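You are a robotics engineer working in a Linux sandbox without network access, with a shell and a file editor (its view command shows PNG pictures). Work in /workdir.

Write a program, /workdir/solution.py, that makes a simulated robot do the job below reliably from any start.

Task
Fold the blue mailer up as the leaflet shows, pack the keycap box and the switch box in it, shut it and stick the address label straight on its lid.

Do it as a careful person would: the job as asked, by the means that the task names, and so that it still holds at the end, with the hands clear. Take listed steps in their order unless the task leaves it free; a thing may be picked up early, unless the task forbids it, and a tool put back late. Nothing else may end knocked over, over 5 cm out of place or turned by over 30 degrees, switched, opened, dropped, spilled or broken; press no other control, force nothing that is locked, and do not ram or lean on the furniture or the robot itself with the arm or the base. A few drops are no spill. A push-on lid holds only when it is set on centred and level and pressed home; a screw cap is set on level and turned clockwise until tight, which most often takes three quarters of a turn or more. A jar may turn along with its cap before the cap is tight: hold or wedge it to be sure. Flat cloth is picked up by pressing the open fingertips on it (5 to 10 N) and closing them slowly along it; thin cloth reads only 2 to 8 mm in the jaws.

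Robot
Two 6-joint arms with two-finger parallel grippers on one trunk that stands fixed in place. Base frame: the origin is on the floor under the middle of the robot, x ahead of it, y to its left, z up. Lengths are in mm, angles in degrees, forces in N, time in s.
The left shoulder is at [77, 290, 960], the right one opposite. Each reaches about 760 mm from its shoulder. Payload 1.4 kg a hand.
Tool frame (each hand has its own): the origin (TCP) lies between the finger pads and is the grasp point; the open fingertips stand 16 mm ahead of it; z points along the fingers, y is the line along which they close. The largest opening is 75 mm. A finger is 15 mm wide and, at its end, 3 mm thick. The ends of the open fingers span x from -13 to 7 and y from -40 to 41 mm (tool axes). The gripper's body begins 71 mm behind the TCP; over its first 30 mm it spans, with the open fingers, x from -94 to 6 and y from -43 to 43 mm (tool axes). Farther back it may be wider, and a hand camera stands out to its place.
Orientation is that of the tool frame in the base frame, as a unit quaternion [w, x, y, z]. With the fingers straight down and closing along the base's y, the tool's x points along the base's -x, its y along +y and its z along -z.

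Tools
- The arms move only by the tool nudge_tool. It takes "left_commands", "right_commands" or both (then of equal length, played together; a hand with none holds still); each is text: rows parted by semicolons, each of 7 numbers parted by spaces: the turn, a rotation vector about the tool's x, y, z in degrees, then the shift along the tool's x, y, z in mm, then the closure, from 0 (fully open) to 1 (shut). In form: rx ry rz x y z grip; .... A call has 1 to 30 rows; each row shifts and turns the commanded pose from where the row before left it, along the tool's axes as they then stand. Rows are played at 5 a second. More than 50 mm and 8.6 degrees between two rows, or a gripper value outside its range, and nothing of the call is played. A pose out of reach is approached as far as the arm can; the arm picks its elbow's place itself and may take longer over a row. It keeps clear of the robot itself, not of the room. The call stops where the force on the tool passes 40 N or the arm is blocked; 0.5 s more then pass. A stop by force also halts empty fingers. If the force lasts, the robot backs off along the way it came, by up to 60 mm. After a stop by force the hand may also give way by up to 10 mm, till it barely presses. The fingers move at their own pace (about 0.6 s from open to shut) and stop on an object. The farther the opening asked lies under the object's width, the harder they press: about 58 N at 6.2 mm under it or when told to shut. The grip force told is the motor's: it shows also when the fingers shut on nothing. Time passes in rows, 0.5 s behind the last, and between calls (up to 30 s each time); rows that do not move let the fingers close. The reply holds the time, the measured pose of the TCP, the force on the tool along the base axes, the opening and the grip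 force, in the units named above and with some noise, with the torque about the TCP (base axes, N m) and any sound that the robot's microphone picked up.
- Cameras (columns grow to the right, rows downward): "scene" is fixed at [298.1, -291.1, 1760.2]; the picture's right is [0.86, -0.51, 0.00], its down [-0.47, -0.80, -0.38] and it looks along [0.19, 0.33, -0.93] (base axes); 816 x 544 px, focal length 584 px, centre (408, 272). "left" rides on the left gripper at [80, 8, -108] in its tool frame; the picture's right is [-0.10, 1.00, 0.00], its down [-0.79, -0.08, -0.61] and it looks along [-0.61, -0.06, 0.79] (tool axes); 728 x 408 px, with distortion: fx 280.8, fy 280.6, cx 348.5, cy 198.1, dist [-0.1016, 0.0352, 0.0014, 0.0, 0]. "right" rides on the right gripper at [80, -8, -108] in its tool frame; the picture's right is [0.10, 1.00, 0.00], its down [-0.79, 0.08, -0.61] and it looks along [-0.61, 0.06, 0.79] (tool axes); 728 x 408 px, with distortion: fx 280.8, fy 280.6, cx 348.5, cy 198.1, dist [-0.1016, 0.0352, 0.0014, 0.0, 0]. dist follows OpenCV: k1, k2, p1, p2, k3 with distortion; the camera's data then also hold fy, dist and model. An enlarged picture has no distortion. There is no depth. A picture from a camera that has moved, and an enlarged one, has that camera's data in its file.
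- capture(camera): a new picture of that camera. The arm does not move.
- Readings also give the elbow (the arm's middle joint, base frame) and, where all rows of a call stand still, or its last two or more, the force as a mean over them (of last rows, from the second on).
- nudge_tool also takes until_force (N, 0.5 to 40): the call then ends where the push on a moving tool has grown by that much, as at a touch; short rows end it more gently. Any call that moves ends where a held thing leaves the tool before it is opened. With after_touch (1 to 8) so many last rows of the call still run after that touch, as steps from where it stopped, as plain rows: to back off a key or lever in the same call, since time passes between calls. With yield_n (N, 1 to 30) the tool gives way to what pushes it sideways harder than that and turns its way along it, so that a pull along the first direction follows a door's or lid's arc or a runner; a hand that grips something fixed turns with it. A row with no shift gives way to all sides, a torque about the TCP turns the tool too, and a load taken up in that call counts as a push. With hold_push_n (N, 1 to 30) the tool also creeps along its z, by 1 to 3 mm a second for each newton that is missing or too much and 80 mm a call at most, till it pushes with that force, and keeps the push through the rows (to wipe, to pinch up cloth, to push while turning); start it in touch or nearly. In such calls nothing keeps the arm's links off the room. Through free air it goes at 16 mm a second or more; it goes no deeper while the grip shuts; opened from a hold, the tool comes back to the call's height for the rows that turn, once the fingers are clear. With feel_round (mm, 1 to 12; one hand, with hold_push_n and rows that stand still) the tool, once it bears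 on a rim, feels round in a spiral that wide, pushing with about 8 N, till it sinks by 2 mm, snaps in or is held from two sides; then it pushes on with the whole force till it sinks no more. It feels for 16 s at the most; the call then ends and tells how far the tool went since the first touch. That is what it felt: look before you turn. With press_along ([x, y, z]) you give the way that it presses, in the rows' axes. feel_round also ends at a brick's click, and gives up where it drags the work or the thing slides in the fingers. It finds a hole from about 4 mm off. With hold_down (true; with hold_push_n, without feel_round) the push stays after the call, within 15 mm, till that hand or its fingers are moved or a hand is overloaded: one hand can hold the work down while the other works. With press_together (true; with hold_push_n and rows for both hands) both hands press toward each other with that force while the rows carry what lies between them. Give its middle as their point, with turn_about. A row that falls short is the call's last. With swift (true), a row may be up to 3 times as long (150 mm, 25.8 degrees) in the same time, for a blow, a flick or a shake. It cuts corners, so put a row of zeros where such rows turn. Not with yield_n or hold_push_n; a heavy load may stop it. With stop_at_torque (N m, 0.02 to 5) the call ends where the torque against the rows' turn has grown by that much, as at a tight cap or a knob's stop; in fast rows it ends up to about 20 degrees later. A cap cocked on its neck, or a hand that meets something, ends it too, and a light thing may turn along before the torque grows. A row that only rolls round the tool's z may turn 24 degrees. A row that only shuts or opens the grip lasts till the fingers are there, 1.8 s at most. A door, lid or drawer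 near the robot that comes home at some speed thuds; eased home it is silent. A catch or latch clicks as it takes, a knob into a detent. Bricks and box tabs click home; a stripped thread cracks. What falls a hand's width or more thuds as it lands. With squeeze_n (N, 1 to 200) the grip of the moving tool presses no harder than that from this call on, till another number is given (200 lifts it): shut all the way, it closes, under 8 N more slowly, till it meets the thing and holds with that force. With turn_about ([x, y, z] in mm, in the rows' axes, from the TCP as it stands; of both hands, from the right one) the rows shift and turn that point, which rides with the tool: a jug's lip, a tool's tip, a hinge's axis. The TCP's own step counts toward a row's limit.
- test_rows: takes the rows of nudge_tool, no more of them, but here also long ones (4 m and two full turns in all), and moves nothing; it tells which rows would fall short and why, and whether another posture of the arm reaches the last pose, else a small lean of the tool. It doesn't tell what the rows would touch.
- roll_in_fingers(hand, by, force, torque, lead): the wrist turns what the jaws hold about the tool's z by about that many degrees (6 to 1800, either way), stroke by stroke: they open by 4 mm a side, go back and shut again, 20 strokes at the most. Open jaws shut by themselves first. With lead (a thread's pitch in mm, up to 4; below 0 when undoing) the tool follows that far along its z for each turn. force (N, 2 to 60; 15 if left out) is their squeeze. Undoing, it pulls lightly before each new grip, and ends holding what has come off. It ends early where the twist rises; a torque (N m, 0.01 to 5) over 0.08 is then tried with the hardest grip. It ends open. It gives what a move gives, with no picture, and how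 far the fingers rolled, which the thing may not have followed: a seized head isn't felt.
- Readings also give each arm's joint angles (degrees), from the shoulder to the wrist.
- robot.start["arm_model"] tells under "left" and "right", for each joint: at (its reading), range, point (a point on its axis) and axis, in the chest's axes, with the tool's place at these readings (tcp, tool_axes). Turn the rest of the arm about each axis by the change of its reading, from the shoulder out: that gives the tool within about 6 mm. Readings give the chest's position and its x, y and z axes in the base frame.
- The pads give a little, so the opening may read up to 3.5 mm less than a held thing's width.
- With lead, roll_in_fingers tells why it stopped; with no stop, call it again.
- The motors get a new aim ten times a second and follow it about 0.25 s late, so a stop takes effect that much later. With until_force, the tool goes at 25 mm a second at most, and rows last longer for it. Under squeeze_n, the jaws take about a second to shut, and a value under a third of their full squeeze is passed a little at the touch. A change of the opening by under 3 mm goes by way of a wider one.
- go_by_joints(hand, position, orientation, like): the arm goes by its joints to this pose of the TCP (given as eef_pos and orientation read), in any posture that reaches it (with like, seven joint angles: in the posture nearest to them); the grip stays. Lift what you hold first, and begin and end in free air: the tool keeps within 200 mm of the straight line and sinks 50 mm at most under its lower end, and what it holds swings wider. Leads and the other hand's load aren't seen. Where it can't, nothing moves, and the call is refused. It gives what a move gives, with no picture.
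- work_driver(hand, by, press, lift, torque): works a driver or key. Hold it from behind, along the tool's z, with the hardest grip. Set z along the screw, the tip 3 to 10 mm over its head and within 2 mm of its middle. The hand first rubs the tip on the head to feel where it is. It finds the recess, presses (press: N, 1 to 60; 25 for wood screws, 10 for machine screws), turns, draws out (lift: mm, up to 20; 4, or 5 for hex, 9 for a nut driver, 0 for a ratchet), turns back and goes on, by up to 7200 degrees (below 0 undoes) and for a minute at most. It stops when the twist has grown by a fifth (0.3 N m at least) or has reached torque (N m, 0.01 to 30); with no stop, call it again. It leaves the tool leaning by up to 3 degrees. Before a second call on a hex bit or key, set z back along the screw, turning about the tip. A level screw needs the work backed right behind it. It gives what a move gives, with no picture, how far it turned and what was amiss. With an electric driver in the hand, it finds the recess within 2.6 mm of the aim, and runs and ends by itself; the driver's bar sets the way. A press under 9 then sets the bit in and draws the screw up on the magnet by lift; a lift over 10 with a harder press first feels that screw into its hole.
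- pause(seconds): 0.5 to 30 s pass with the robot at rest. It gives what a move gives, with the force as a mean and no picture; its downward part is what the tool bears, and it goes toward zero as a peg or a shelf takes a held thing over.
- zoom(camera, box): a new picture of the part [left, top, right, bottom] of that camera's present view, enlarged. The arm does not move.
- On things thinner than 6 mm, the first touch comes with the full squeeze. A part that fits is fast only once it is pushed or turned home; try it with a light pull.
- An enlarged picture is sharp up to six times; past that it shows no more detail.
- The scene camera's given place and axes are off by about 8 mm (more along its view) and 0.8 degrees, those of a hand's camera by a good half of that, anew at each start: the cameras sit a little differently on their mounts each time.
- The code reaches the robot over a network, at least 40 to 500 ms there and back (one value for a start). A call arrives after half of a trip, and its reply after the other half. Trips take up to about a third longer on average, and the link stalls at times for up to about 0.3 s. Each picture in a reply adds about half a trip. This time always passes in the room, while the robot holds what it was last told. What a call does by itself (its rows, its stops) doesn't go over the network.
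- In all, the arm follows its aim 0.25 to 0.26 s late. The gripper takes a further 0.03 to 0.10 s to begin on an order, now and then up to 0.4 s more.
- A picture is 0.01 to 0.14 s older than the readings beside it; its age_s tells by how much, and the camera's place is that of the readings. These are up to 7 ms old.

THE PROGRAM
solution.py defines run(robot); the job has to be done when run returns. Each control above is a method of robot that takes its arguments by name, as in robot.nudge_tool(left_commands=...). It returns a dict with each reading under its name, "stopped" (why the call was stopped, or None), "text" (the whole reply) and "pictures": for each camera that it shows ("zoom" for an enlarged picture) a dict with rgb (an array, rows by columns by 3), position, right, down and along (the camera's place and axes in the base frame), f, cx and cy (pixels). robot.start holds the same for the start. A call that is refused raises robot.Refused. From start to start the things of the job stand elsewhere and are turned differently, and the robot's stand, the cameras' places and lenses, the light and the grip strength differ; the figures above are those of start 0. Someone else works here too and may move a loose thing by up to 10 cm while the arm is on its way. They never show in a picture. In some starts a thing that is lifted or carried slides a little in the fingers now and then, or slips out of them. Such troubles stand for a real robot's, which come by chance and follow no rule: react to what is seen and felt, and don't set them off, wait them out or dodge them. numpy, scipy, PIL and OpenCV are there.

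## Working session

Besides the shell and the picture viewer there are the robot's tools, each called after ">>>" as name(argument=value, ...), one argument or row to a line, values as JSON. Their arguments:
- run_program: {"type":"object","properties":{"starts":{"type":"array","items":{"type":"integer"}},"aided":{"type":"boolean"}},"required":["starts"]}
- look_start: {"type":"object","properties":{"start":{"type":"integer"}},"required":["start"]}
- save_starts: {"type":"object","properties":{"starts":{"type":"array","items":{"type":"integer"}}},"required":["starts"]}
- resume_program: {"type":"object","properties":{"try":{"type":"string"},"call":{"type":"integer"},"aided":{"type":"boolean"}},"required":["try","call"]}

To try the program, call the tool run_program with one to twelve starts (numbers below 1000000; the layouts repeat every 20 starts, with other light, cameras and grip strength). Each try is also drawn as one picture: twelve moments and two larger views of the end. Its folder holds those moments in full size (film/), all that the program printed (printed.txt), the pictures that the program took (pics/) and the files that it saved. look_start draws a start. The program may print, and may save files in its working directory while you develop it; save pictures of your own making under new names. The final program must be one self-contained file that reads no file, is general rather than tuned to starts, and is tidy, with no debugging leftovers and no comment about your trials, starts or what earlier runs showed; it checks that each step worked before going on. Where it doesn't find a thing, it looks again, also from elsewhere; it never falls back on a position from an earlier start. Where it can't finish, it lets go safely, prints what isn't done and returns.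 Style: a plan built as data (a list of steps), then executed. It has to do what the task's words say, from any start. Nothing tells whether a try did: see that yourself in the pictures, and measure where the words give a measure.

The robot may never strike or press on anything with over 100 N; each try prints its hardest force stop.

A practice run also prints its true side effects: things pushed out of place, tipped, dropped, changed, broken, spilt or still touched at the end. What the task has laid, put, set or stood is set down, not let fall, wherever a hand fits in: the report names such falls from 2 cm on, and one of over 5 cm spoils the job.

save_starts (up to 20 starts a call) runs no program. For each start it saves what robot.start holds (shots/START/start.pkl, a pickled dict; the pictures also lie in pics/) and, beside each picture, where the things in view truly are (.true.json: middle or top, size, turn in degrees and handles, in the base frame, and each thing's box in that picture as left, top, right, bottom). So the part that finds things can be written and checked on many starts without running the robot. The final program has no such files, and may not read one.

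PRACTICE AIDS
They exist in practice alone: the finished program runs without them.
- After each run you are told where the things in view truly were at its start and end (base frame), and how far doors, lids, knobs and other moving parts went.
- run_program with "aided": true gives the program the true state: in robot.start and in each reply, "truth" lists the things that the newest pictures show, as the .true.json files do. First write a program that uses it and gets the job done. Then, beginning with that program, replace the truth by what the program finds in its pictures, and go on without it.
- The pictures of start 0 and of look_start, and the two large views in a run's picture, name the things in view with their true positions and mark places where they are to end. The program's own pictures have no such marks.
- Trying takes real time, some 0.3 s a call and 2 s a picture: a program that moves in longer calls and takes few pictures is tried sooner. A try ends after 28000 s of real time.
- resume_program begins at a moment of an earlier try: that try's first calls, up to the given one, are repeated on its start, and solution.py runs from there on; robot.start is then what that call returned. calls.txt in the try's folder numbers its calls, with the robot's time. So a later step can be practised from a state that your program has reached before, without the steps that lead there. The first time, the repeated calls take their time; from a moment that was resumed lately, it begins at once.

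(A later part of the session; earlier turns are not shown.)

```bash
cd /workdir; cat src/kin.py src/model.py src/room.py
```

```text
import collections
import itertools
import re

import numpy as np
import cv2
from scipy import ndimage
from scipy.spatial.distance import cdist
from scipy.spatial.transform import Rotation

# ---------------------------------------------------------------- poses

def sin(degrees):
    return np.sin(np.radians(degrees))


def cos(degrees):
    return np.cos(np.radians(degrees))


def unit(v):
    v = np.asarray(v, float)
    return v / np.linalg.norm(v)


def rot(rotvec_deg):
    return cv2.Rodrigues(np.radians(np.asarray(rotvec_deg, float)))[0]


def rotvec(R):
    return np.degrees(Rotation.from_matrix(R).as_rotvec())


def cross(a, b):
    return a[..., (1, 2, 0)] * b[..., (2, 0, 1)] - a[..., (2, 0, 1)] * b[..., (1, 2, 0)]


def pose(R=np.eye(3), p=(0, 0, 0)):
    T = np.zeros(R.shape[:-2] + (4, 4))
    T[..., :3, :3], T[..., :3, 3], T[..., 3, 3] = R, p, 1
    return T


def inv(T):
    return pose(T[:3, :3].T, -T[:3, :3].T @ T[:3, 3])


def apply(T, points):
    """Points as one pose, or each of a stack of poses, places them."""
    return np.asarray(points, float) @ T[..., :3, :3].swapaxes(-1, -2) + (T[:, None, :3, 3] if T.ndim > 2 else T[:3, 3])


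def hinge(point, axis, degrees):
    """The turn about a line, as a pose."""
    R = rot(np.asarray(axis, float) * degrees)
    return pose(R, np.asarray(point, float) - R @ point)


def blend(A, B, s):
    turn = rot(s * rotvec(A[:3, :3].T @ B[:3, :3]))
    return pose(A[:3, :3] @ turn, (1 - s) * A[:3, 3] + s * B[:3, 3])


def wrap(degrees, period=360.0):
    return (degrees + period / 2) % period - period / 2


# ---------------------------------------------------------------- arm kinematics

SIGN = {"left": 1, "right": -1}
OTHER = {"left": "right", "right": "left"}
JOINT_RANGE = np.array([[-148, 173], [-88, 118], [2, 175], [-88, 88], [2, 178], [-118, 118]], float)
FOOT = {side: np.array([60.0, 300 * s, 960]) for side, s in SIGN.items()}
X, Y, Z = np.eye(3)


def forward(side, q):
    """The tool pose, the joint points and the joint axes at joint angles q, or at each of a stack of them."""
    s = SIGN[side]
    swing, shoulder, elbow, wrist, yaw, roll = np.radians(q).T[..., None]
    out = np.cos(swing) * X - s * np.sin(swing) * Y
    across = cross(Z, out)
    pitches = np.array([shoulder, shoulder + elbow, shoulder + elbow + wrist])
    ahead, below = np.sin(pitches) * out + np.cos(pitches) * Z, np.cos(pitches) * out - np.sin(pitches) * Z
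    at = np.cumsum([FOOT[side] + 0 * out, 20 * out, 264 * ahead[0], 245 * ahead[1] - 60 * below[1], 74 * ahead[2], 0 * out], 0)
    z = np.sin(yaw) * ahead[2] - s * np.cos(yaw) * across
    x = np.cos(roll) * below[2] - s * np.sin(roll) * cross(z, below[2])
    along = np.array([0 * out - s * Z, across, across, across, -s * below[2], -s * z])
    return pose(np.stack([x, cross(z, x), z], -1), at[4] + 44 * x + 166.3 * z), at, along


def inverse(side, T):
    """Joint angles for a tool pose, and the least room to a joint's limit in degrees (below 0: out of reach)."""
    s = SIGN[side]
    x, z = T[..., :3, 0], T[..., :3, 2]
    wrist = T[..., :3, 3] - 44 * x - 166.3 * z - FOOT[side]
    bearing = np.arctan2(wrist[..., 1], wrist[..., 0])
    out = np.cos(bearing)[..., None] * X + np.sin(bearing)[..., None] * Y
    pitch = np.arctan2((z * out).sum(-1), z[..., 2]) % (2 * np.pi)
    r, h = (wrist * out).sum(-1) - 20 - 74 * np.sin(pitch), wrist[..., 2] - 74 * np.cos(pitch)
    upper, fore, kink = 264.0, np.hypot(60, 245), np.arctan2(60, 245)
    cosine = (r * r + h * h - upper ** 2 - fore ** 2) / (2 * upper * fore)
    bend = np.arccos(cosine.clip(-1, 1))
    shoulder = np.arctan2(r, h) - np.arctan2(fore * np.sin(bend), upper + fore * np.cos(bend))
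    below = np.cos(pitch)[..., None] * out - np.sin(pitch)[..., None] * Z
    roll = np.arctan2((cross(below, x) * z).sum(-1), (below * x).sum(-1))
    yaw = np.arccos((s * cross(z, out)[..., 2]).clip(-1, 1))
    q = np.degrees([-s * bearing, shoulder, bend + kink, pitch - shoulder - bend - kink, yaw, -s * roll]).T
    stretch = np.degrees(bend) - 12 - 100 * np.maximum(cosine - 1, 0)
    return q, np.minimum(stretch, range_room(q))


def range_room(q):
    return np.minimum(q - JOINT_RANGE[:, 0], JOINT_RANGE[:, 1] - q).min(-1)


def read_pose(reply, side):
    w, x, y, z = reply[side + "_orientation"]
    return pose(Rotation.from_quat([x, y, z, w]).as_matrix(), reply[side + "_eef_pos"])


# ---------------------------------------------------------------- the mailer's cut
# Mailer frame: origin in the middle of the floor panel, x to the right, y to the back, z up.

CARD = 2.9


def both_halves(right_half):
    return right_half + [(-x, y) for x, y in right_half[::-1]]


def make_panels():
    """name: (parent, hinge point, hinge axis, outline), all as in the flat blank."""
    notch = [(10.5 * np.sin(a), -107.1 + 10.5 * np.cos(a)) for a in np.radians([12, 38, 64, 90])]
    corner = [(43.2 + 21 * np.cos(a), 233.7 + 21 * np.sin(a)) for a in np.radians([0, 22.5, 45, 67.5, 90])]
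    panels = {
        "floor": (None, None, None, both_halves([(80.25, -50.5), (80.25, 50.5)])),
        "front": ("floor", (0, -50.5, 0), (-1, 0, 0), both_halves(notch + [(76.85, -107.1), (76.85, -50.5)])),
        "back": ("floor", (0, 50.5, 0), (1, 0, 0), both_halves([(76.85, 50.5), (76.85, 107.3)])),
        "lid": ("back", (0, 107.3, 0), (1, 0, 0), both_halves([(69.3, 107.3), (69.3, 204.7)])),
        "tuck": ("lid", (0, 204.7, 0), (1, 0, 0), both_halves([(64.2, 204.7)] + corner)),
    }
    ear = [(76.85, 53.4), (118.6, 53.4), (122.6, 57.5), (122.6, 88.6), (97.5, 103.2), (76.85, 104.4)]
    sided = {
        "front ear": ("front", 76.85, [(x, -y) for x, y in ear[::-1]]),
        "back ear": ("back", 76.85, ear),
        "wing": ("lid", 69.1, [(69.1, 109.5), (76.8, 110.6), (82.4, 113.1), (91.5, 119.2), (100, 127.5),
                               (110.3, 140.5), (116, 150.4), (116, 180.9), (69.1, 197.8)]),
        "outer": ("floor", 80.25, [(80.25, -50.5), (85, -51.9), (137.3, -51.9), (137.3, 51.9), (85, 51.9), (80.25, 50.5)]),
        "top": ("outer", 137.3, [(137.3, -47.7), (144.05, -47.7), (144.05, 47.7), (137.3, 47.7)]),
        "inner": ("top", 144.05, [(144.05, -47.7), (197.9, -44.5), (197.9, -10.3), (200.9, -7.7),
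                                  (200.9, 7.7), (197.9, 10.3), (197.9, 44.5), (144.05, 47.7)]),
    }
    for side, s in (("left", -1), ("right", 1)):
        for name, (parent, x, outline) in sided.items():
            parent = f"{side} {parent}" if parent in sided else parent
            panels[f"{side} {name}"] = (parent, (s * x, 0, 0), (0, -s, 0), [(s * u, v) for u, v in outline[::s]])
    return panels


PANELS = make_panels()
CREASES = [name for name in PANELS if name != "floor"]


def panel_poses(angles):
    """For each panel, the pose that takes its flat points to their folded place."""
    poses = {}
    for name, (parent, point, axis, _) in PANELS.items():
        poses[name] = poses[parent] @ hinge(point, axis, angles.get(name, 0.0)) if parent else np.eye(4)
    return poses


def draw_blank():
    """A map of the flat blank in cells of half a millimetre; each holds its panel's number."""
    cells = np.full((1200, 1200), 255, np.uint8)
    for number, panel in enumerate(PANELS.values()):
        cv2.fillPoly(cells, [np.round(np.array(panel[3]) * 2 + 600).astype(np.int32)], number)
    return cells


BLANK = draw_blank()


def panel_at(points):
    cells = np.clip(points[..., :2] * 2 + 600.5, 0, 1199).astype(int)
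    return BLANK[cells[..., 1], cells[..., 0]]


def edge_samples(outline, step=5.0):
    """Pairs of points on both faces along an anticlockwise outline, the edge's direction, and whether it is a cut."""
    points, tangents = [], []
    for a, b in zip(np.array(outline), np.roll(outline, -1, axis=0)):
        count = max(1, round(np.linalg.norm(b - a) / step))
        for s in (np.arange(count) + 0.5) / count:
            for z in (-CARD / 2, CARD / 2):
                points.append([*(a + s * (b - a)), z])
                tangents.append([*unit(b - a), 0])
    return np.array(points), np.array(tangents), panel_at(points + np.cross(tangents, (0, 0, 1))) == 255


EDGES = {name: edge_samples(panel[3]) for name, panel in PANELS.items()}


def card_points(angles):
    """Points spread along all edges of the mailer."""
    return np.concatenate([apply(P, EDGES[name][0][::6]) for name, P in panel_poses(angles).items()])


# ---------------------------------------------------------------- keeping clear

class Block:
    """A box-shaped thing: the pose of its middle and its size."""

    def __init__(self, T, size):
        self.T, self.size = T, np.asarray(size, float)

    def distance(self, points):
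        x, y, z = (np.abs((points - self.T[:3, 3]) @ self.T[:3, :3]) - self.size / 2).T
        outside = np.sqrt(np.maximum(x, 0) ** 2 + np.maximum(y, 0) ** 2 + np.maximum(z, 0) ** 2)
        return (outside + np.minimum(np.maximum(np.maximum(x, y), z), 0)).T

    def balls(self):
        """Balls that cover a flat block."""
        x, y = self.size[:2] / 2 - 7
        return np.array([(*apply(self.T, (u, v, 0)), 13.0) for u in np.linspace(-x, x, 3) for v in np.linspace(-y, y, 5)])


TABLE = Block(pose(p=(500, 0, TABLE_Z - 100)), (2000, 2000, 200))
TRUNK = [Block(pose(p=(0, 0, 840)), (322, 800, 120)), Block(pose(p=(-40, 0, 1300)), (90, 90, 900))]


class Clutter:
    """The table's top, and all on it that isn't bare wood, as high as one picture allows it to be."""

    HALF, CELL, LAYERS = 85, 8.0, 32

    def __init__(self, view, camera, known):
        self.frame = standing(WORKSPACE, 0)
        planes = [inv(camera) @ self.frame @ pose(p=(0, 0, layer * self.CELL)) for layer in range(self.LAYERS)]
        image, shown = plan_view(view, planes[0], self.HALF, self.CELL)
        wood = cv2.morphologyEx((is_wood(image) & (chroma(image)[0] < -0.3) & shown).astype(np.uint8), cv2.MORPH_OPEN, np.ones((3, 3)))
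        _, blobs, stats, _ = cv2.connectedComponentsWithStats(wood)
        top = np.zeros_like(wood)
        bare = cv2.findNonZero(wood * (stats[blobs, cv2.CC_STAT_AREA] > 100)).reshape(-1, 2)
        cv2.fillConvexPoly(top, cv2.convexHull(np.int32(np.r_[bare, self.cells(np.concatenate(known))[:0:-1].T + 0.5])), 1)
        self.inland = (ndimage.distance_transform_edt(top) - ndimage.distance_transform_edt(1 - top)) * self.CELL
        for points in known:
            outline = cv2.convexHull(np.int32(view.project(apply(inv(camera), points))))
            cv2.drawContours(view.open, [outline], 0, 0, -1)
            cv2.drawContours(view.open, [outline], 0, 0, 9)
        layers = [plan_view(view, plane, self.HALF, self.CELL) for plane in planes]
        filled = np.logical_and.accumulate([~is_wood(image) & (shown | (layer > 0)) for layer, (image, shown) in enumerate(layers)])
        self.gaps = (ndimage.distance_transform_edt(~(filled & (self.inland > 20))) - 0.5) * self.CELL

    def cells(self, points):
        return np.moveaxis(apply(inv(self.frame), points)[..., ::-1] / self.CELL + (0, self.HALF, self.HALF), -1, 0)

    def distance(self, points):
        above = np.maximum(points[..., 2] - TABLE_Z - self.LAYERS * self.CELL, 0)
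        return ndimage.map_coordinates(self.gaps, self.cells(points), order=1, mode="nearest") + above

    def support(self, points):
        """How far inside the table's edge points lie."""
        return ndimage.map_coordinates(self.inland, self.cells(points)[1:], order=1, mode="nearest")


def panel_blocks(T, angles):
    blocks = []
    for name, P in panel_poses(angles).items():
        low, high = np.min(PANELS[name][3], 0), np.max(PANELS[name][3], 0)
        blocks.append(Block(T @ P @ pose(p=(*(low + high) / 2, 0)), (*(high - low), CARD)))
    return blocks


def make_hand():
    """Balls that fill the hand: x, y, z, radius, and the way they move as the jaws open."""
    finger = [(2, -6, 2, 2), (10, -14, 2, 3), (19, -22, 2.5, 4), (28, -30, 3.3, 4), (37, -38, 5, 4), (47, -47, 7.5, 4), (64, -88, 11.5, 5)]
    balls = [(x, s * r, 16 - back, r, s) for back, end, r, count in finger for x in np.linspace(end + r, 6 - r, count) for s in (-1, 1)]
    balls += [(x, y, z, 14, 0) for x in (-82, -57, -31, -6) for y in (-31, 0, 31) for z in (-72, -90)]
    balls += [(x, 0, -104, 10, 0) for x in (20, 40, 60)] + [(81, 0, -109, 21, 0)] + [(-44, 0, z, 31, 0) for z in (-115, -140, -166)]
    return np.array(balls, float)


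HAND = make_hand()
BULKY = (HAND[:, 4] == 0).sum() + 10    # so many of an arm's last balls are not in its fingers
NO_LOAD = np.zeros((0, 4))


def arm_balls(side, q, opening, load=NO_LOAD):
    """The balls (x, y, z, radius) that fill a hand, its load, its wrist and its forearm."""
    T, at, along = forward(side, q)
    fore, out = (at[3] - at[2]) / 252, along[4] * SIGN[side]
    hand_balls = apply(T, np.concatenate([load[:, :3], HAND[:, :3] + HAND[:, 4:] * Y * opening / 2]))
    wrist = [at[3], at[4] + 61 * out, at[3] + 0.18 * (at[4] - at[3]) + 36 * out]
    backward = 0.14 * cross(fore, along[2]) - fore
    middles = np.concatenate([hand_balls, np.stack(wrist + [at[3] + back * backward for back in range(40, 221, 30)], -2)], -2)
    radii = np.concatenate([load[:, 3], HAND[:, 3], [54, 37, 34] + [35] * 7])
    return np.concatenate([middles, radii[:, None] + 0 * middles[..., :1]], -1)


def shading_balls(side, q, opening):
    """Balls that cover all of an arm, as a camera sees it."""
    at = forward(side, q)[1]
    links = [(*(a + s * (b - a)), r) for a, b, r in ((at[1], at[2], 62), (at[2], at[3], 50)) for s in np.linspace(0, 1, 6)]
    return np.r_[arm_balls(side, q, opening) + (0, 0, 0, 5), links]


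def shaded(eye, points, balls):
    """Whether balls hide each point from an eye."""
    rays, middles = points - eye, balls[:, :3] - eye
    along = rays @ middles.T / np.linalg.norm(rays, axis=1, keepdims=True)
    return ((middles ** 2).sum(1) - along ** 2 < balls[:, 3] ** 2).any(1)


def clearance(balls, blocks, other=None):
    """The least gap from an arm's balls to the blocks and to the other arm's balls."""
    middles, radii = balls[..., :3], balls[..., 3]
    gaps = [(block.distance(middles) - radii).min(-1) for block in blocks]
    if other is not None:
        gaps.append(((cdist(middles.reshape(-1, 3), other[:, :3]) - other[:, 3]).min(-1).reshape(radii.shape) - radii).min(-1) - 10)
    return np.min(gaps, 0)


def route(side, start, end, openings, load, blocks, other):
    """Joint angles to pass on a clear way from start to end; None if no such way is found."""
    gap = lambda q: min(clearance(arm_balls(side, q, opening, load), blocks, other) for opening in openings)
    least = min(gap(start), gap(end), 18) - 3

    def clear(a, b):
        way = np.linspace(a, b, int(np.abs(b - a).max() / 2.5) + 2)
        return all(clearance(arm_balls(side, way, opening, load), blocks, other).min() > least for opening in openings)

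    if clear(start, end):
        return [end]
    random = np.random.default_rng(0)
    trees = [[start]], [[end]]
    for attempt in range(400):
        grown, far = trees[attempt % 2], trees[1 - attempt % 2]
        branch, spread = grown[random.integers(len(grown))], min(25 + attempt, 90)
        T = blend(forward(side, branch[-1])[0], forward(side, far[0][0])[0], max(0, random.uniform(-0.5, 0.6)))
        shift = spread * (random.normal(size=3) * 0.8 + (-0.2, 0.5 * SIGN[side], 0.9))
        q, margin = inverse(side, pose(p=shift) @ T @ pose(rot(random.normal(size=3) * spread / 8)))
        if margin < 5 or gap(q) < least + 8 or not clear(branch[-1], q):
            continue
        grown.append(branch + [q])
        for meeting in sorted(far, key=lambda way: np.abs(way[-1] - q).max() + 15 * len(way))[:3]:
            if clear(q, meeting[-1]):
                return (grown[-1] + meeting[::-1])[::1 - 2 * (attempt % 2)][1:]
    return None
```

```bash
cd /workdir; cat src/motion.py src/strokes.py
```

```text
# ---------------------------------------------------------------- moving the arms

STIFFNESS = np.radians([80, 80, 80, 10, 10, 10])    # N m per degree of lag
JAWS = 75.0
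TIP = np.array([0.5, 0, 16.0])


def yielding(side, q, force):
    """How far the joints trail their aim while the fingertips put a force on the world."""
    T, at, along = forward(side, q)
    return (cross(along, T[..., :3, :] @ (*TIP, 1) - at) * force).sum(-1).T / 1000 / STIFFNESS


class Trouble(Exception):
    """A step didn't come out as it should."""


class Aim:
    """A true tool pose, the opening of the jaws and the force that the fingertips are to put on the world."""

    def __init__(self, T, opening=0.0, force=(0, 0, 0)):
        self.T, self.opening, self.force = T, opening, np.asarray(force, float)

    def toward(self, other, s):
        return Aim(blend(self.T, other.T, s), (1 - s) * self.opening + s * other.opening,
                   (1 - s) * self.force + s * other.force)

    def but(self, shift=(0, 0, 0), opening=None, force=(0, 0, 0)):
        return Aim(pose(p=shift) @ self.T, self.opening if opening is None else opening, force)

    def back(self, distance):
        return Aim(self.T @ pose(p=(0, 0, -distance)), self.opening)

    def placed(self, frame):
        return Aim(frame @ self.T, self.opening, frame[:3, :3] @ self.force)


class Arm:
    """One arm: its last reading and aim, the pose that its motors were told, its load and the frame it works in."""

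    def __init__(self, side, reply):
        self.side, self.load, self.frame = side, NO_LOAD, np.eye(4)
        self.read(reply)
        self.aim = Aim(read_pose(reply, side), self.opening)
        self.halt(reply)

    def halt(self, reply):
        """After a stop, the motors are told to stay where the arm is."""
        self.told, self.aim = read_pose(reply, self.side), self.aim.but()
        self.wanted, self.sense, self.trim = self.q, np.zeros(6), np.zeros(6)

    def read(self, reply):
        self.q = inverse(self.side, read_pose(reply, self.side))[0]
        self.opening = reply[self.side + "_grip_width"]

    def row(self, aim, q):
        """The next row, led ahead of the joint readings q by what friction and the aim's force will take."""
        self.sense = np.clip(self.sense + (q - self.wanted) / 0.12, -1, 1)
        friction = np.array([0.25, 0.2, 0.5, 0.5, 0.53, 0.47]) + (0, 0.06, 0, 0, 0, 0) * np.abs(gravity_torque(self.side, q))
        lead = q + self.sense * friction + self.trim + yielding(self.side, q, aim.force)
        told = forward(self.side, np.clip(lead, JOINT_RANGE[:, 0] + (3, 3, 22, 3, 3, 3), JOINT_RANGE[:, 1] - 3))[0]
        step = inv(self.told) @ told
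        self.told, self.aim, self.wanted = told, aim, q
        return [*rotvec(step[:3, :3]), *step[:3, 3], np.clip(1 - aim.opening / JAWS, 0, 1)]


class Body:
    """Both arms, moved along true poses."""

    def __init__(self, robot):
        self.robot, self.belief = robot, Belief()
        self.arms = {side: Arm(side, robot.start) for side in SIGN}
        self.lenses = {name: View(name, picture) for name, picture in robot.start["pictures"].items()}
        self.gains = {name: white_balance(lens) for name, lens in self.lenses.items()}
        self.mounts = {side: inv(self.arms[side].told) @ self.lenses[side].told for side in SIGN}
        self.clicks = 0

    def tool(self, side):
        return self.belief.tool(side, self.arms[side].q)

    def take(self, reply):
        for arm in self.arms.values():
            arm.read(reply)
        self.clicks += "click" in reply["text"]

    def reset(self, side, T):
        """Go to a pose as it is read, which also makes the motors' aim known."""
        arm = self.arms[side]
        x, y, z, w = Rotation.from_matrix(T[:3, :3]).as_quat()
        self.take(self.robot.go_by_joints(hand=side, position=T[:3, 3].tolist(), orientation=[w, x, y, z]))
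        arm.told, arm.wanted, arm.sense = T, inverse(side, T)[0], np.zeros(6)
        arm.aim = Aim(self.belief.tool(side, arm.wanted), arm.aim.opening)

    def steps(self, side, aims, speed, by_joints):
        """The aims and joint readings, one for each row, along a way."""
        arm, out = self.arms[side], []
        last = Aim(self.belief.tool(side, arm.wanted), arm.aim.opening, arm.aim.force)
        last_q = arm.wanted
        for aim in aims:
            q = self.belief.joints(side, aim.T)
            D = inv(last.T) @ aim.T
            effort = max(np.linalg.norm(D[:3, 3]), 4 * np.linalg.norm(rotvec(D[:3, :3])), 4 * np.abs(q - last_q).max())
            count = int(max(effort / (0.2 * speed), np.linalg.norm(aim.force - last.force) / 5,
                            abs(aim.opening - last.opening) / min(25, 0.4 * speed))) + 1
            for s in np.arange(1, count + 1) / count:
                between = last.toward(aim, s)
                out.append((between, last_q + s * (q - last_q) if by_joints else self.belief.joints(side, between.T)))
            last, last_q = aim, q
        return out

    def play(self, side, steps, **options):
        """Send the rows. Card that folds between the jaws can end a call as if it had slipped; the rest is then sent anew."""
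        arm = self.arms[side]
        while steps:
            rows = np.array([arm.row(*step) for step in steps[:30]])
            swift = np.linalg.norm(rows[:, :3], axis=1).max() > 8.5 or np.linalg.norm(rows[:, 3:6], axis=1).max() > 49
            text = "; ".join(" ".join(f"{v:.4f}" for v in row) for row in rows)
            reply = self.robot.nudge_tool(swift=bool(swift), **{side + "_commands": text}, **options)
            self.take(reply)
            why = reply["stopped"] or ("out of reach" if "short by" in reply["text"] else "")
            if why:
                arm.halt(reply)
                if "left the tool" not in why:
                    arm.aim = Aim(self.tool(side), arm.aim.opening)
                    raise Trouble(f"the {side} arm was stopped ({why})")
            row = re.search(r"row (\d+)", why)
            steps = steps[int(row.group(1)) if row else 30:]

    def move(self, side, aims, speed, by_joints=False):
        self.play(side, self.steps(side, aims, speed, by_joints))

    def balls(self, side, aim=None):
        aim = aim or self.arms[side].aim
        return arm_balls(side, inverse(side, aim.T)[0], aim.opening, self.arms[side].load)

    def travel(self, side, aim, blocks, speed=300.0):
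        """Take a hand to an aim through free air, round the blocks and the other arm."""
        now = self.arms[side].aim
        if inverse(side, aim.T)[1] < -2 or clearance(self.balls(side, aim), [TABLE] + TRUNK, self.balls(OTHER[side])) < 0:
            raise Trouble(f"the {side} hand can't get there")
        way = route(side, inverse(side, now.T)[0], inverse(side, aim.T)[0], {now.opening, aim.opening},
                    self.arms[side].load, [TABLE] + TRUNK + blocks, self.balls(OTHER[side]))
        if way is None:
            raise Trouble(f"there is no clear way for the {side} hand")
        stops = [Aim(forward(side, q)[0], aim.opening) for q in way[:-1] for _ in range(2)]
        self.move(side, stops + [aim], speed, by_joints=True)

    def settle(self, side, within=1.0):
        """Take out what friction has left between a free hand and its aim."""
        arm = self.arms[side]
        q = self.belief.joints(side, arm.aim.T)
        for _ in range(3):
            if np.linalg.norm(apply(self.tool(side), TIP) - apply(arm.aim.T, TIP)) < within:
                break
            short = np.sign(q - arm.q) == np.sign(arm.sense)
            arm.trim = np.clip(np.where(short, arm.trim + (q - arm.q), 0), -1, 1)
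            arm.wanted = arm.q
            self.play(side, [(arm.aim, q)])
        arm.trim = np.zeros(6)

    def picture(self, name, points=None, margin=0.0):
        """A new picture in which the arms are marked; with points, enlarged to hold them and a margin."""
        if points is None:
            picture = self.robot.capture(camera=name)["pictures"][name]
        else:
            lens = self.lenses[name]
            camera = self.camera(lens) if name == "scene" else self.tool(name) @ self.mounts[name]
            points = np.concatenate([np.add(points, shift) for shift in np.r_[np.eye(3), -np.eye(3)] * margin])
            pixels = lens.project(apply(inv(camera), points))
            half = lens.size / 2 * np.clip((np.ptp(pixels, axis=0) / lens.size).max(), 1 / 6, 1)
            middle = np.clip((pixels.min(0) + pixels.max(0)) / 2, half, lens.size - half)
            box = [int(round(v)) for v in (*(middle - half), *(middle + half))]
            picture = self.robot.zoom(camera=name, box=box)["pictures"]["zoom"]
        view = View(name, picture, None if name == "scene" else self.arms[name].q, self.gains[name])
        for side, arm in self.arms.items():
            balls = shading_balls(side, inverse(side, self.tool(side))[0], arm.opening)
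            view.cover(apply(inv(self.camera(view)), balls[:, :3]), balls[:, 3])
        return view

    def camera(self, view):
        return self.belief.camera(view)()

    def see_fingertips(self, side):
        """Learn how the hand's camera sits from where it sees the open fingertips, with the blank behind them."""
        arm, mount = self.arms[side], self.mounts[side]
        frame = [(x, y, z) for x, z in ((20, 25), (-5, -15)) for y in (-58, 58)]
        view = self.picture(side, apply(self.tool(side), frame))
        tips = np.array([(5.6, s * (arm.opening / 2 + 1.0), 15.7) for s in (-1, 1)])
        guesses, behind = (view.project(apply(inv(mount), tips - (0, 0, back))) for back in (0, 20))
        found = [find_fingertip(view, guess, unit(guess - root)) for guess, root in zip(guesses, behind)]

        def miss(x):
            return (view.project(apply(inv(mount @ twist(self.belief.get(side + " mount", x))), tips)) - found).ravel()

        return all(tip is not None for tip in found) and self.belief.observe(miss, 0.15 * view.focal[0] / 150)

    def wait(self, seconds):
        self.take(self.robot.pause(seconds=seconds))


# ---------------------------------------------------------------- strokes, in the frame of the thing worked on
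# They are written for the right hand and the mailer's right half; hand() mirrors them for the left ones.

LABEL_PLACE = (20.0, 2.0)
LID_TOP = 58.0


def mirrored(side, v):
    return np.multiply(v, (-SIGN[side], 1, 1))


def hand(side, point, stance, opening=0.0, finger=0, force=(0, 0, 0)):
    """The aim that puts a fingertip (+1, -1, or 0 for the middle between them) on a point.

    stance: where the camera points (0 to the front, 90 outward), the tilt toward finger +1, the lean toward the camera.
    """
    azimuth, tilt, lean = stance
    camera, across, up = np.array([[sin(azimuth), -cos(azimuth), 0], [cos(azimuth), sin(azimuth), 0], [0, 0, 1]])
    tilted, closing = up * cos(tilt) + across * sin(tilt), across * cos(tilt) - up * sin(tilt)
    x, z = mirrored(side, [camera * cos(lean) - tilted * sin(lean), -tilted * cos(lean) - camera * sin(lean)])
    R = np.c_[x, np.cross(z, x), z]
    return Aim(pose(R, mirrored(side, point - closing * finger * opening / 2) - R @ TIP), opening, mirrored(side, force))


def on(panel, u, v, angles, off=0.0):
    """Where a point of the flat blank comes to lie; off is its distance from the panel's middle, toward the outer face."""
    return apply(panel_poses(angles)[panel], (u, v, -off))


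class Hold:
    """A way to hold the mailer: the hand comes to an aim from an offset, and presses with a force or else grips."""

    def __init__(self, side, aim, outside, force=0.0):
        self.side, self.aim, self.outside, self.force = side, aim, mirrored(side, outside), force
        self.way = [aim.but(self.outside), aim.but(force=-force * Z)]


def floor_hold(side):
    return Hold(side, hand(side, (10, 5, 1.5), (90, 0, 0), 70), (0, 0, 62), 6)


FLAP_HOLDS = ((120, (0, 32, 22)), (122, (0, 32, -5)), (134, (90, 0, 42)), (126, (45, 24, 30)), (126, (135, -24, 30)), (122, (180, -32, 10)))


def flap_hold(side, x, stance):
    return Hold(side, hand(side, (x, -6, 2.5), stance, 60 * (stance[1] == 0)), (0, 0, 50), 12)


def wall_hold(side, front):
    return Hold(side, wall_grip(side, front, 34), (25, -6, 50))


def lid_hold(side, back, lid):
    return Hold(side, lid_grip(side, back, lid, 40), (75, 5, 30))


def tuck_hold(side, turn, angles):
    tilt = np.clip(90 - angles["back"] - angles["lid"] - angles["tuck"], -35, 0)
    return Hold(side, along(side, turn, on("tuck", -25, 213, angles), tilt, 3, 60), 62 * np.array([0, sin(tilt), cos(tilt)]))


def top_hold(side, x=0.0, y=2.0, opening=70.0, force=8.0):
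    return Hold(side, hand(side, mirrored(side, (x, y, LID_TOP - 1)), (0, 0, 10), opening), (0, 0, 28), force)


def along(side, turn, point, tilt, lean=3.0, opening=0.0, finger=0, force=(0, 0, 0)):
    """A hand whose jaws close from front to back, with its camera outward (turn 1) or inward (-1); tilt and finger count backward."""
    return hand(side, point, (90 * turn, tilt * turn, lean), opening, finger * turn, force)


def edge_lift(side, turn, flap, opening, states):
    """One pad comes down beside a lying flap, pushes against its edge and carries it up; a state is its angle, the tilt and the push."""
    x, crease, width, outward = {"front": (-22, -50.5, 56.6, -1), "tuck": (-25, 204.7, 50.0, 1)}[flap]

    def aim(angle, tilt, push, gap=0.0, z=-2.0, down=0.0):
        point = (x, crease + outward * (width * cos(angle) + gap), width * sin(angle) + z - angle / 25)
        return along(side, turn, point, tilt, 3, opening, outward, (0, -outward * push, -down))

    _, tilt, push = states[0]
    landing = [aim(0, tilt, 0, 10, 45), aim(0, tilt, 0, 10, 6), aim(0, tilt, 0, 9, down=2)] + [aim(0, tilt, push + 0.5, down=1.5)] * 4
    return landing + [aim(*state) for state in states]


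def front_push(side, turn):
    lift = edge_lift(side, turn, "front", 44, [(0, -6, 2.8), (10, -8, 2.8), (20, -9, 2.5), (35, -11, 2), (50, -12, 2), (65, -13, 2)])
    return lift + [along(side, turn, on("front", -22, -94, {"front": angle}, 1.5), -8 - angle / 10, 3, 24, -1,
                         force * np.array([0, sin(angle), cos(angle)])) for angle, force in ((80, 2), (95, 2), (115, 2), (135, 2), (155, 4.5))]


def tuck_pinch(side, turn, opening):
    return along(side, turn, (-25, 205, 10), -4, 3, opening, 1, (0, -2, 0))


def tuck_lift(side, turn):
    """The second fingertip stays low, so that the lid doesn't come up with the flap."""
    states = [(0, 5, 2.8), (12, -2, 2.8), (25, -9, 2.8), (40, -16, 2.8), (60, -23, 3), (80, -26, 3), (95, -26, 3)]
    return edge_lift(side, turn, "tuck", JAWS, states) + [tuck_pinch(side, turn, 50)]


def lid_arc(side, turn):
    """The jaws hold the tuck flap's foot and lead it round the back wall's crease, pulling the lid straight."""
    way = []
    for angle, tilt, pull in ((0, 18, 0), (10, 18, 0), (25, 18, 0), (45, 18, 0), (60, 18, 0.5), (75, 18, 0.5), (92, 18, 0.5),
                              (105, 18, 1), (120, 28, 1), (130, 33, 1.2), (140, 37, 1.5), (150, 40, 1.5)):
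        outward, onward = np.array([[0, cos(angle), sin(angle)], [0, -sin(angle), cos(angle)]])
        point = (-25, 50.5 - 8 * sin(tilt), 8 * cos(tilt)) + 154.2 * outward
        way.append(along(side, turn, point, -tilt, force=(pull * outward + onward) * (angle > 0)))
    return way


def wall_grip(side, front, opening=0.0):
    return hand(side, on("front", 42, -80.5, {"front": front}), (90, front - 90, 30), opening)


def lid_grip(side, back, lid=0.0, opening=0.0):
    return hand(side, on("lid", 56, 160, {"back": back, "lid": lid}), (90, 90 - back - lid, 57), opening)


def side_grip(side, height, opening=0.0, force=0.0):
    return hand(side, (76.5, 16, height), (0, 0, 47), opening, 0, (0, 0, -force))


def side_lifted(side):
    """The pose of the mailer that lifts the flap on one side."""
    return pose(p=(0, 0, 3)) @ hinge((80.25 * SIGN[side], 0, 0), (0, SIGN[side], 0), 10)


def ear_sweep(side, wall, angle):
    """A fingertip's way round an ear's crease, from outside."""
    ear, way = f"right {wall} ear", []
    for turn in (-25, 0, 25, 50, 75, 100, 125, 158):
        share = max(turn, 0) / 158
        if wall == "back":
            v, angles, stance = 65, {wall: angle + 3 * (turn > 0) * max(cos(turn), -0.3)}, (0, 48 + 10 * share, 30 + 5 * share)
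        else:
            v, angles, stance = -65, {wall: angle}, (0, 48 + 4 * share, 20 - 8 * share)
        point, inward = (on(ear, 109, v, {**angles, ear: turn}, off) for off in (4, 3))
        way.append(hand(side, point, stance, force=1.2 * (turn > 0) * (inward - point)))
    return [way[0].but(mirrored(side, (35, 0, 30)))] + way


def under_flap(side):
    return [hand(side, apply(side_lifted("right"), (x, -5, z)), (0, 52, 20)) for x, z in ((222, -8), (215, -27), (178, -24), (178, -10))]


def flap_roll(side):
    """One fingertip leads the flap up, over the ears and down inside, while the other comes to back the outer wall."""
    way = []
    for outer, over, tilt, span in ((40, 0, 52, 0), (60, 0, 48, 0), (78, 0, 42, 0), (90, 0, 40, 10), (90, 25, 36, 30),
                                    (90, 50, 32, 42), (90, 75, 28, None), (90, 100, 24, None), (90, 125, 18, None),
                                    (90, 150, 10, None), (90, 170, 3, None)):
        top = min(0.7 * over, 90)
        point = on("right inner", 179, -8, {"right outer": outer, "right top": top, "right inner": over - top}, 2.5)
        span = (82.5 - point[0]) / cos(tilt) if span is None else span
        way.append(hand(side, point, (0, tilt, 15 + outer / 4), span, -1))
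    return way + [side_grip(side, 21, 22).but(mirrored(side, (-4, 0, 0)))]


def wing_sweep(side):
    way = [hand(side, on("lid", u, 158, {"back": 90}, -ahead), (90, 0, 62), 48, -1)
           for u, ahead in ((102, -14), (102, 2), (97, 19), (85, 30), (70, 32), (56, 27), (48, 18))]
    return [way[0].but(mirrored(side, (35, 0, 10)))] + way


def wing_grip(side, opening, lid=0.0):
    return hand(side, on("lid", 46, 158, {"back": 90, "lid": lid}, 2), (90, -lid, 62), opening, 1)


def tuck_sweep(side, lid):
    way = [hand(side, on("tuck", 15, 241.7, {"back": 90, "lid": lid, "tuck": tuck}, 2.5), (90, 10 - lid + tuck / 5, 25), 56, -1)
           for tuck in (-22, 15, 45, 75, 100, 113)]
    return [way[0].but((0, 0, 40))] + way


def on_lid(side, lid, tilt, opening, force=0.0):
    return hand(side, on("lid", 15, 167.7, {"back": 90, "lid": lid}, 1.5), (90, tilt, 25), opening, 1, (0, 0, -force))


def over_tuck(side, lid, tuck):
    """One fingertip on the lid and the other on the tuck flap, which they keep bent."""
    angles = {"tuck": tuck}
    return on_lid(side, lid, 90 - lid - tuck / 2, np.linalg.norm(on("tuck", 0, 241.7, angles, 1.5) - on("lid", 0, 167.7, angles, 1.5)))


def lid_closing(side):
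    return ([over_tuck(side, lid, 120) for lid in (35, 50, 60, 70)]
            + [on_lid(side, *state) for state in ((71, -20, 45), (74, 0, 55), (90, 10, 70), (92, 10, 70, 6))])


def box_grip(side, lean, opening=0.0):
    return hand(side, (0, 2, 6), (0, 0, lean), opening)


def box_lowering(side, lean):
    place = hand(side, (26, 3, 8), (0, 0, lean))
    return [place.but((0, -8, 85)), place.but((0, -2, 50)), place.but((0, 0, 4)), place.but(force=(0, 0, -4))]


def label_grip(side, stance, y, z, opening=0.0):
    """The lower fingertip at a point under the label's middle line."""
    return hand(side, (0, y, z), stance, opening, -1)


def label_scoop(side, stance):
    return [label_grip(side, stance, *state) for state in ((-62, -14, 40), (-25, -14, 40), (-25, 2, 26))]


def label_hold(side):
    return Hold(side, hand(side, (5, 12, LID_TOP - 0.5), (110, 0, 40), 22).but((*LABEL_PLACE, 0)), (10, 0, 30), 5)
```

```bash
cd /workdir; cat src/bench.py
```

```text
# ---------------------------------------------------------------- working at the table

Site = collections.namedtuple("Site", "place room score")
USUAL_SITE = np.array([380.0, 70, -90])
SITE_GRID = np.mgrid[-120:136:15, -180:181:15, -45:46:7.5].reshape(3, -1).T


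def parking(side, eye):
    """The tool's pose, out of the way, at which an arm hides least of the table from an eye."""
    spots = np.mgrid[200:701:25, -330:371:25, 750:751].reshape(3, -1).T
    weights = np.exp(-((spots[:, :2] - (400, 40)) ** 2).sum(1) / 250 ** 2)
    postures = [np.array([-swing, 0, 92, 78, 90, 0.0]) for swing in range(20, 91, 10)]
    hidden = [weights @ shaded(eye, spots, shading_balls(side, q, JAWS)) / weights.sum() - q[0] / 5000 for q in postures]
    return forward(side, postures[np.argmin(hidden)])[0]


class Bench(Body):
    """The robot at its table: it looks at the mailer, and moves in a thing's frame, clear of what stands there."""

    def __init__(self, robot):
        super().__init__(robot)
        self.things = {}
        self.exits = {side: [] for side in SIGN}
        self.parking = {side: parking(side, self.lenses["scene"].told[:3, 3]) for side in SIGN}

    def angle(self, crease):
        return self.belief.get(crease)[0]

    def card(self):
        return apply(self.belief.mailer(), card_points(self.belief.angles()))

    def blocks(self):
        return list(self.things.values()) + panel_blocks(self.belief.mailer(), self.belief.angles())

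    # Planning

    def margin(self, side, aims, frame, partner=None, ignore=None):
        """How much room (mm or degrees) a stroke has to the arm's limits, the things and the other hand's aim.

        frame may be a stack of frames.
        """
        blocks = [thing for name, thing in self.things.items() if name != ignore]
        told = inv(self.belief.base(side)) @ frame
        bend = self.belief.bend(side, gravity_torque(side, (30, 30, 90, 50, 90, 0)))
        gaps = []
        for aim in aims:
            q, room = inverse(side, told @ aim.T)
            balls = arm_balls(side, q, aim.opening)
            led = q - bend + yielding(side, q, frame[..., :3, :3] @ aim.force)
            gaps += [room - 3, range_room(q - bend) - 3, clearance(balls, TRUNK + blocks) - 5,
                     clearance(arm_balls(side, led, aim.opening), TRUNK) - 15]
            if partner:
                others = arm_balls(OTHER[side], inverse(OTHER[side], frame @ partner.T)[0], partner.opening)
                apart = balls[..., -BULKY:, None, :] - others[..., None, -BULKY:, :] * (1, 1, 1, -1)
                gaps.append((np.linalg.norm(apart[..., :3], axis=-1) - apart[..., 3]).min((-1, -2)) - 10)
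        return np.min(gaps, 0)

    def best_site(self, now, gaps, dragged, best, enough=16.0):
        """The site at which the least of some gaps (functions of sites) is widest, that gap and a score; near sites count for more."""
        sites = np.r_[[now], USUAL_SITE + SITE_GRID + wrap(now - USUAL_SITE, 7.5) * Z]
        costs = sum(np.linalg.norm((sites - site) * (1, 1, 3), axis=1) / 50 for site in (now, USUAL_SITE))
        costs += dragged * 10 * np.abs(sites - now)[:, 2]
        costs[0] -= 3
        choice = None
        for batch in np.split(np.argsort(costs), [1, 50, 250, 1000, 3000]):
            least = np.full(len(batch), enough)
            for gap in gaps:
                hopeful = least - costs[batch] > best
                batch, least = batch[hopeful], least[hopeful]
                if len(batch):
                    least = np.minimum(least, gap(sites[batch]))
            if (least - costs[batch] > best).any():
                i = np.argmax(least - costs[batch])
                best, choice = least[i] - costs[batch[i]], (sites[batch[i]], least[i])
        return choice and Site(*choice, best)

    def site_for(self, work, dragged=False, best=-40.0, stay=False):
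        """The best site of the mailer for some strokes, and its score. Each is given as a hand, its aims and the other hand's aim.

        A mailer that is dragged under the fingertips hardly turns.
        """
        now, card = self.belief.get("mailer"), card_points(self.belief.angles())

        def free(sites):
            gap = np.min([thing.distance(apply(standing(sites, 8), card)).min(-1) for thing in self.things.values()], 0)
            return np.minimum(gap, 4 * gap)

        def room(side, aim, partner):
            return lambda sites: self.margin(side, [aim], standing(sites), partner)

        slack = 18 - min(free(now), 10)
        gaps = [room(side, aim, None) for side, aims, _ in work for aim in aims[::-1]]
        gaps += [free, lambda sites: self.things["clutter"].support(apply(standing(sites), rectangle(160, 100))).min(-1) + 20]
        gaps += [lambda sites, share=share: free(now + share * (sites - now)) + slack for share in (0.2, 0.4, 0.6, 0.8)]
        gaps += [room(side, aim, partner) for side, aims, partner in work if partner for aim in aims]
        return Site(now, min(gap(now[None])[0] for gap in gaps), 0) if stay else self.best_site(now, gaps, dragged, best)

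    # Moving

    def reach(self, side, aims, frame=None):
        """Take a hand to the first aim of a stroke; the other hand makes room if it is free."""
        self.leave(side)
        arm, other = self.arms[side], OTHER[side]
        arm.frame = self.belief.mailer() if frame is None else frame
        aims = [aim.placed(arm.frame) for aim in aims]
        if not self.exits[other] and clearance(np.array([self.balls(side, aim) for aim in aims]), [], self.balls(other)).min() < 30:
            self.park(other)
        self.travel(side, aims[0], self.blocks())

    def approach(self, side, aims):
        """Reach a stroke's first aim and see from there where the mailer is."""
        self.reach(side, aims)
        self.look(side)
        self.arms[side].frame = self.belief.mailer()

    def stroke(self, side, aims, speed=80.0):
        self.move(side, [aim.placed(self.arms[side].frame) for aim in aims], speed)

    def pinch(self, side, aims, force):
        """Play one row for each aim, with jaws that squeeze this hard; gives their opening."""
        aims = [aim.placed(self.arms[side].frame) for aim in aims]
        self.play(side, [(aim, self.belief.joints(side, aim.T)) for aim in aims], squeeze_n=force)
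        return self.arms[side].opening

    def take_hold(self, hold):
        side, aim = hold.side, hold.aim
        self.approach(side, hold.way)
        self.exits[side] = [(0, 0, 0), hold.outside]
        if hold.force:
            self.stroke(side, [hold.way[0], aim.but(8 * Z), aim.but(1.5 * Z), aim.but(1.5 * Z, force=-hold.force * Z)], 110)
            return
        self.stroke(side, hold.way, 100)
        self.settle(side)
        if not 1 < self.pinch(side, [aim.but(opening=opening) for opening in (24, 11, 0, 0, 0)], 50) < 6:
            raise Trouble(f"the {side} hand didn't get hold of the card")

    def leave(self, side):
        """Let go of the card, if a hand holds it."""
        arm, shifts, self.exits[side] = self.arms[side], self.exits[side], []
        if shifts:
            opening = 34.0 if arm.aim.opening < arm.opening - 0.7 else arm.aim.opening
            self.move(side, [arm.aim.but(arm.frame[:3, :3] @ shift, opening) for shift in shifts], 150)

    def park(self, side):
        self.leave(side)
        if np.linalg.norm(self.arms[side].aim.T[:3, 3] - self.parking[side][:3, 3]) > 40:
            self.travel(side, Aim(self.parking[side], self.arms[side].aim.opening), self.blocks())

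    def carry(self, side, work):
        """Take the mailer to a site for some work, with the hand that grips it or presses on it."""
        arm = self.arms[side]
        for count in range(4):
            now, start = self.belief.get("mailer"), arm.aim
            if count and self.site_for(work, stay=True).room > 6:
                return
            site = self.site_for(work + [(side, [start.placed(inv(self.belief.mailer()))], None)], start.force.any())
            if not site or site.room < -3:
                raise Trouble("there is no room on the table for this")
            if np.allclose(site.place, now):
                return
            moves = [standing(now + share * (site.place - now)) @ inv(standing(now)) for share in (0, 0.5, 1)]
            pull = 0.55 * start.force[2] * unit((start.T - moves[-1] @ start.T)[:3, 3])
            self.move(side, [Aim(D @ start.T, start.opening, start.force + pull) for D in moves] + [start.placed(moves[-1])], 90)
            arm.frame = moves[-1] @ arm.frame
            doubt = 0.15 * (site.place - now) * start.force.any()
            self.belief.x[self.belief.index["mailer"]] = site.place - doubt
            self.belief.loosen("mailer", (8, 8, 4) + np.abs(doubt))
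            if not self.look("scene") and not self.search_near(80):
                raise Trouble("the mailer didn't come along")

    # Looking

    def look(self, name, scans=None):
        """Bring the belief up to date from one picture; scans names creases and the angles they may have.

        Gives whether the mailer and those creases were seen.
        """
        belief = self.belief
        view = self.picture(name, self.card() if name == "scene" else None, 30)
        before = {side: belief.tool(side, arm.wanted) for side, arm in self.arms.items()}
        seen = belief.see_mailer(view)
        for crease, candidates in (scans or {}).items() if seen else ():
            angle = scan_crease(view, inv(self.camera(view)) @ belief.mailer(), belief.angles(), crease, candidates)
            if angle is None:
                seen = False
            elif abs(angle - self.angle(crease)) > 4:
                belief.expect(crease, angle, 2)
        for side, arm in self.arms.items():
            change = belief.tool(side, arm.wanted) @ inv(before[side])
            arm.aim, arm.frame = arm.aim.placed(change), change @ arm.frame
        return seen

    def peer(self, side, point, distance=110.0, skip=0):
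        """Take a hand to where its camera has a good view of a point; False if it can't."""
        frame = pose(standing(WORKSPACE)[:3, :3], point)
        aims = [hand(side, (0, 0, 0), (azimuth, 0, lean), JAWS).back(distance) for lean in (5, 25, 45) for azimuth in (0, 45, 90)]
        aims = [aim for aim in aims if self.margin(side, [aim], frame) > 10 and clearance(self.balls(side, aim.placed(frame)), self.blocks()) > 15]
        if len(aims) > skip:
            self.reach(side, [aims[skip]], frame)
        return len(aims) > skip

    def unshade(self, points, share=0.2):
        """Park the free arms that hide more than a share of some points from the scene camera."""
        for side, arm in self.arms.items():
            if not self.exits[side] and shaded(self.lenses["scene"].told[:3, 3], points, shading_balls(side, arm.q, arm.opening)).mean() > share:
                self.park(side)

    def inspect(self, side, scans=None):
        """Look at the mailer with one camera after another, till it and the creases in scans are seen."""
        self.belief.loosen("mailer", (4, 4, 2))
        if self.look(side, scans):
            return
        self.belief.loosen("mailer", (10, 10, 4))
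        self.unshade(self.card())
        if self.look("scene", scans):
            return
        self.locate()
        for side in (side, OTHER[side]):
            if self.peer(side, apply(self.belief.mailer(), (0, 0, 50))) and self.look(side, scans):
                return
        raise Trouble("the mailer can't be made out")

    def locate(self):
        """Search for the mailer with both arms out of the way."""
        for side in SIGN:
            self.leave(side)
        for side in SIGN:
            self.park(side)
        return self.search_near(130)

    def search_near(self, span):
        """Search the scene camera's picture for the mailer, round its last place."""
        belief = self.belief
        view = self.picture("scene", self.card(), span + 20)
        T = belief.mailer()
        for crease in ("back", "lid", "left outer", "right outer"):
            now = self.angle(crease)
            options = {angle: find_mailer(view, self.camera(view), T, {**belief.angles(), crease: angle}, span, np.arange(-40, 41, 4))
                       for angle in (np.arange(0, 91, 15) if belief.spread(crease) > 5 else [now])}
            angle = max(options, key=lambda angle: options[angle][1])
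            T = options[angle][0]
            belief.expect(crease, angle, min(belief.spread(crease)[0], 6))
        belief.expect("mailer", site_of(T), (8, 8, 3))
        return self.look("scene")
```

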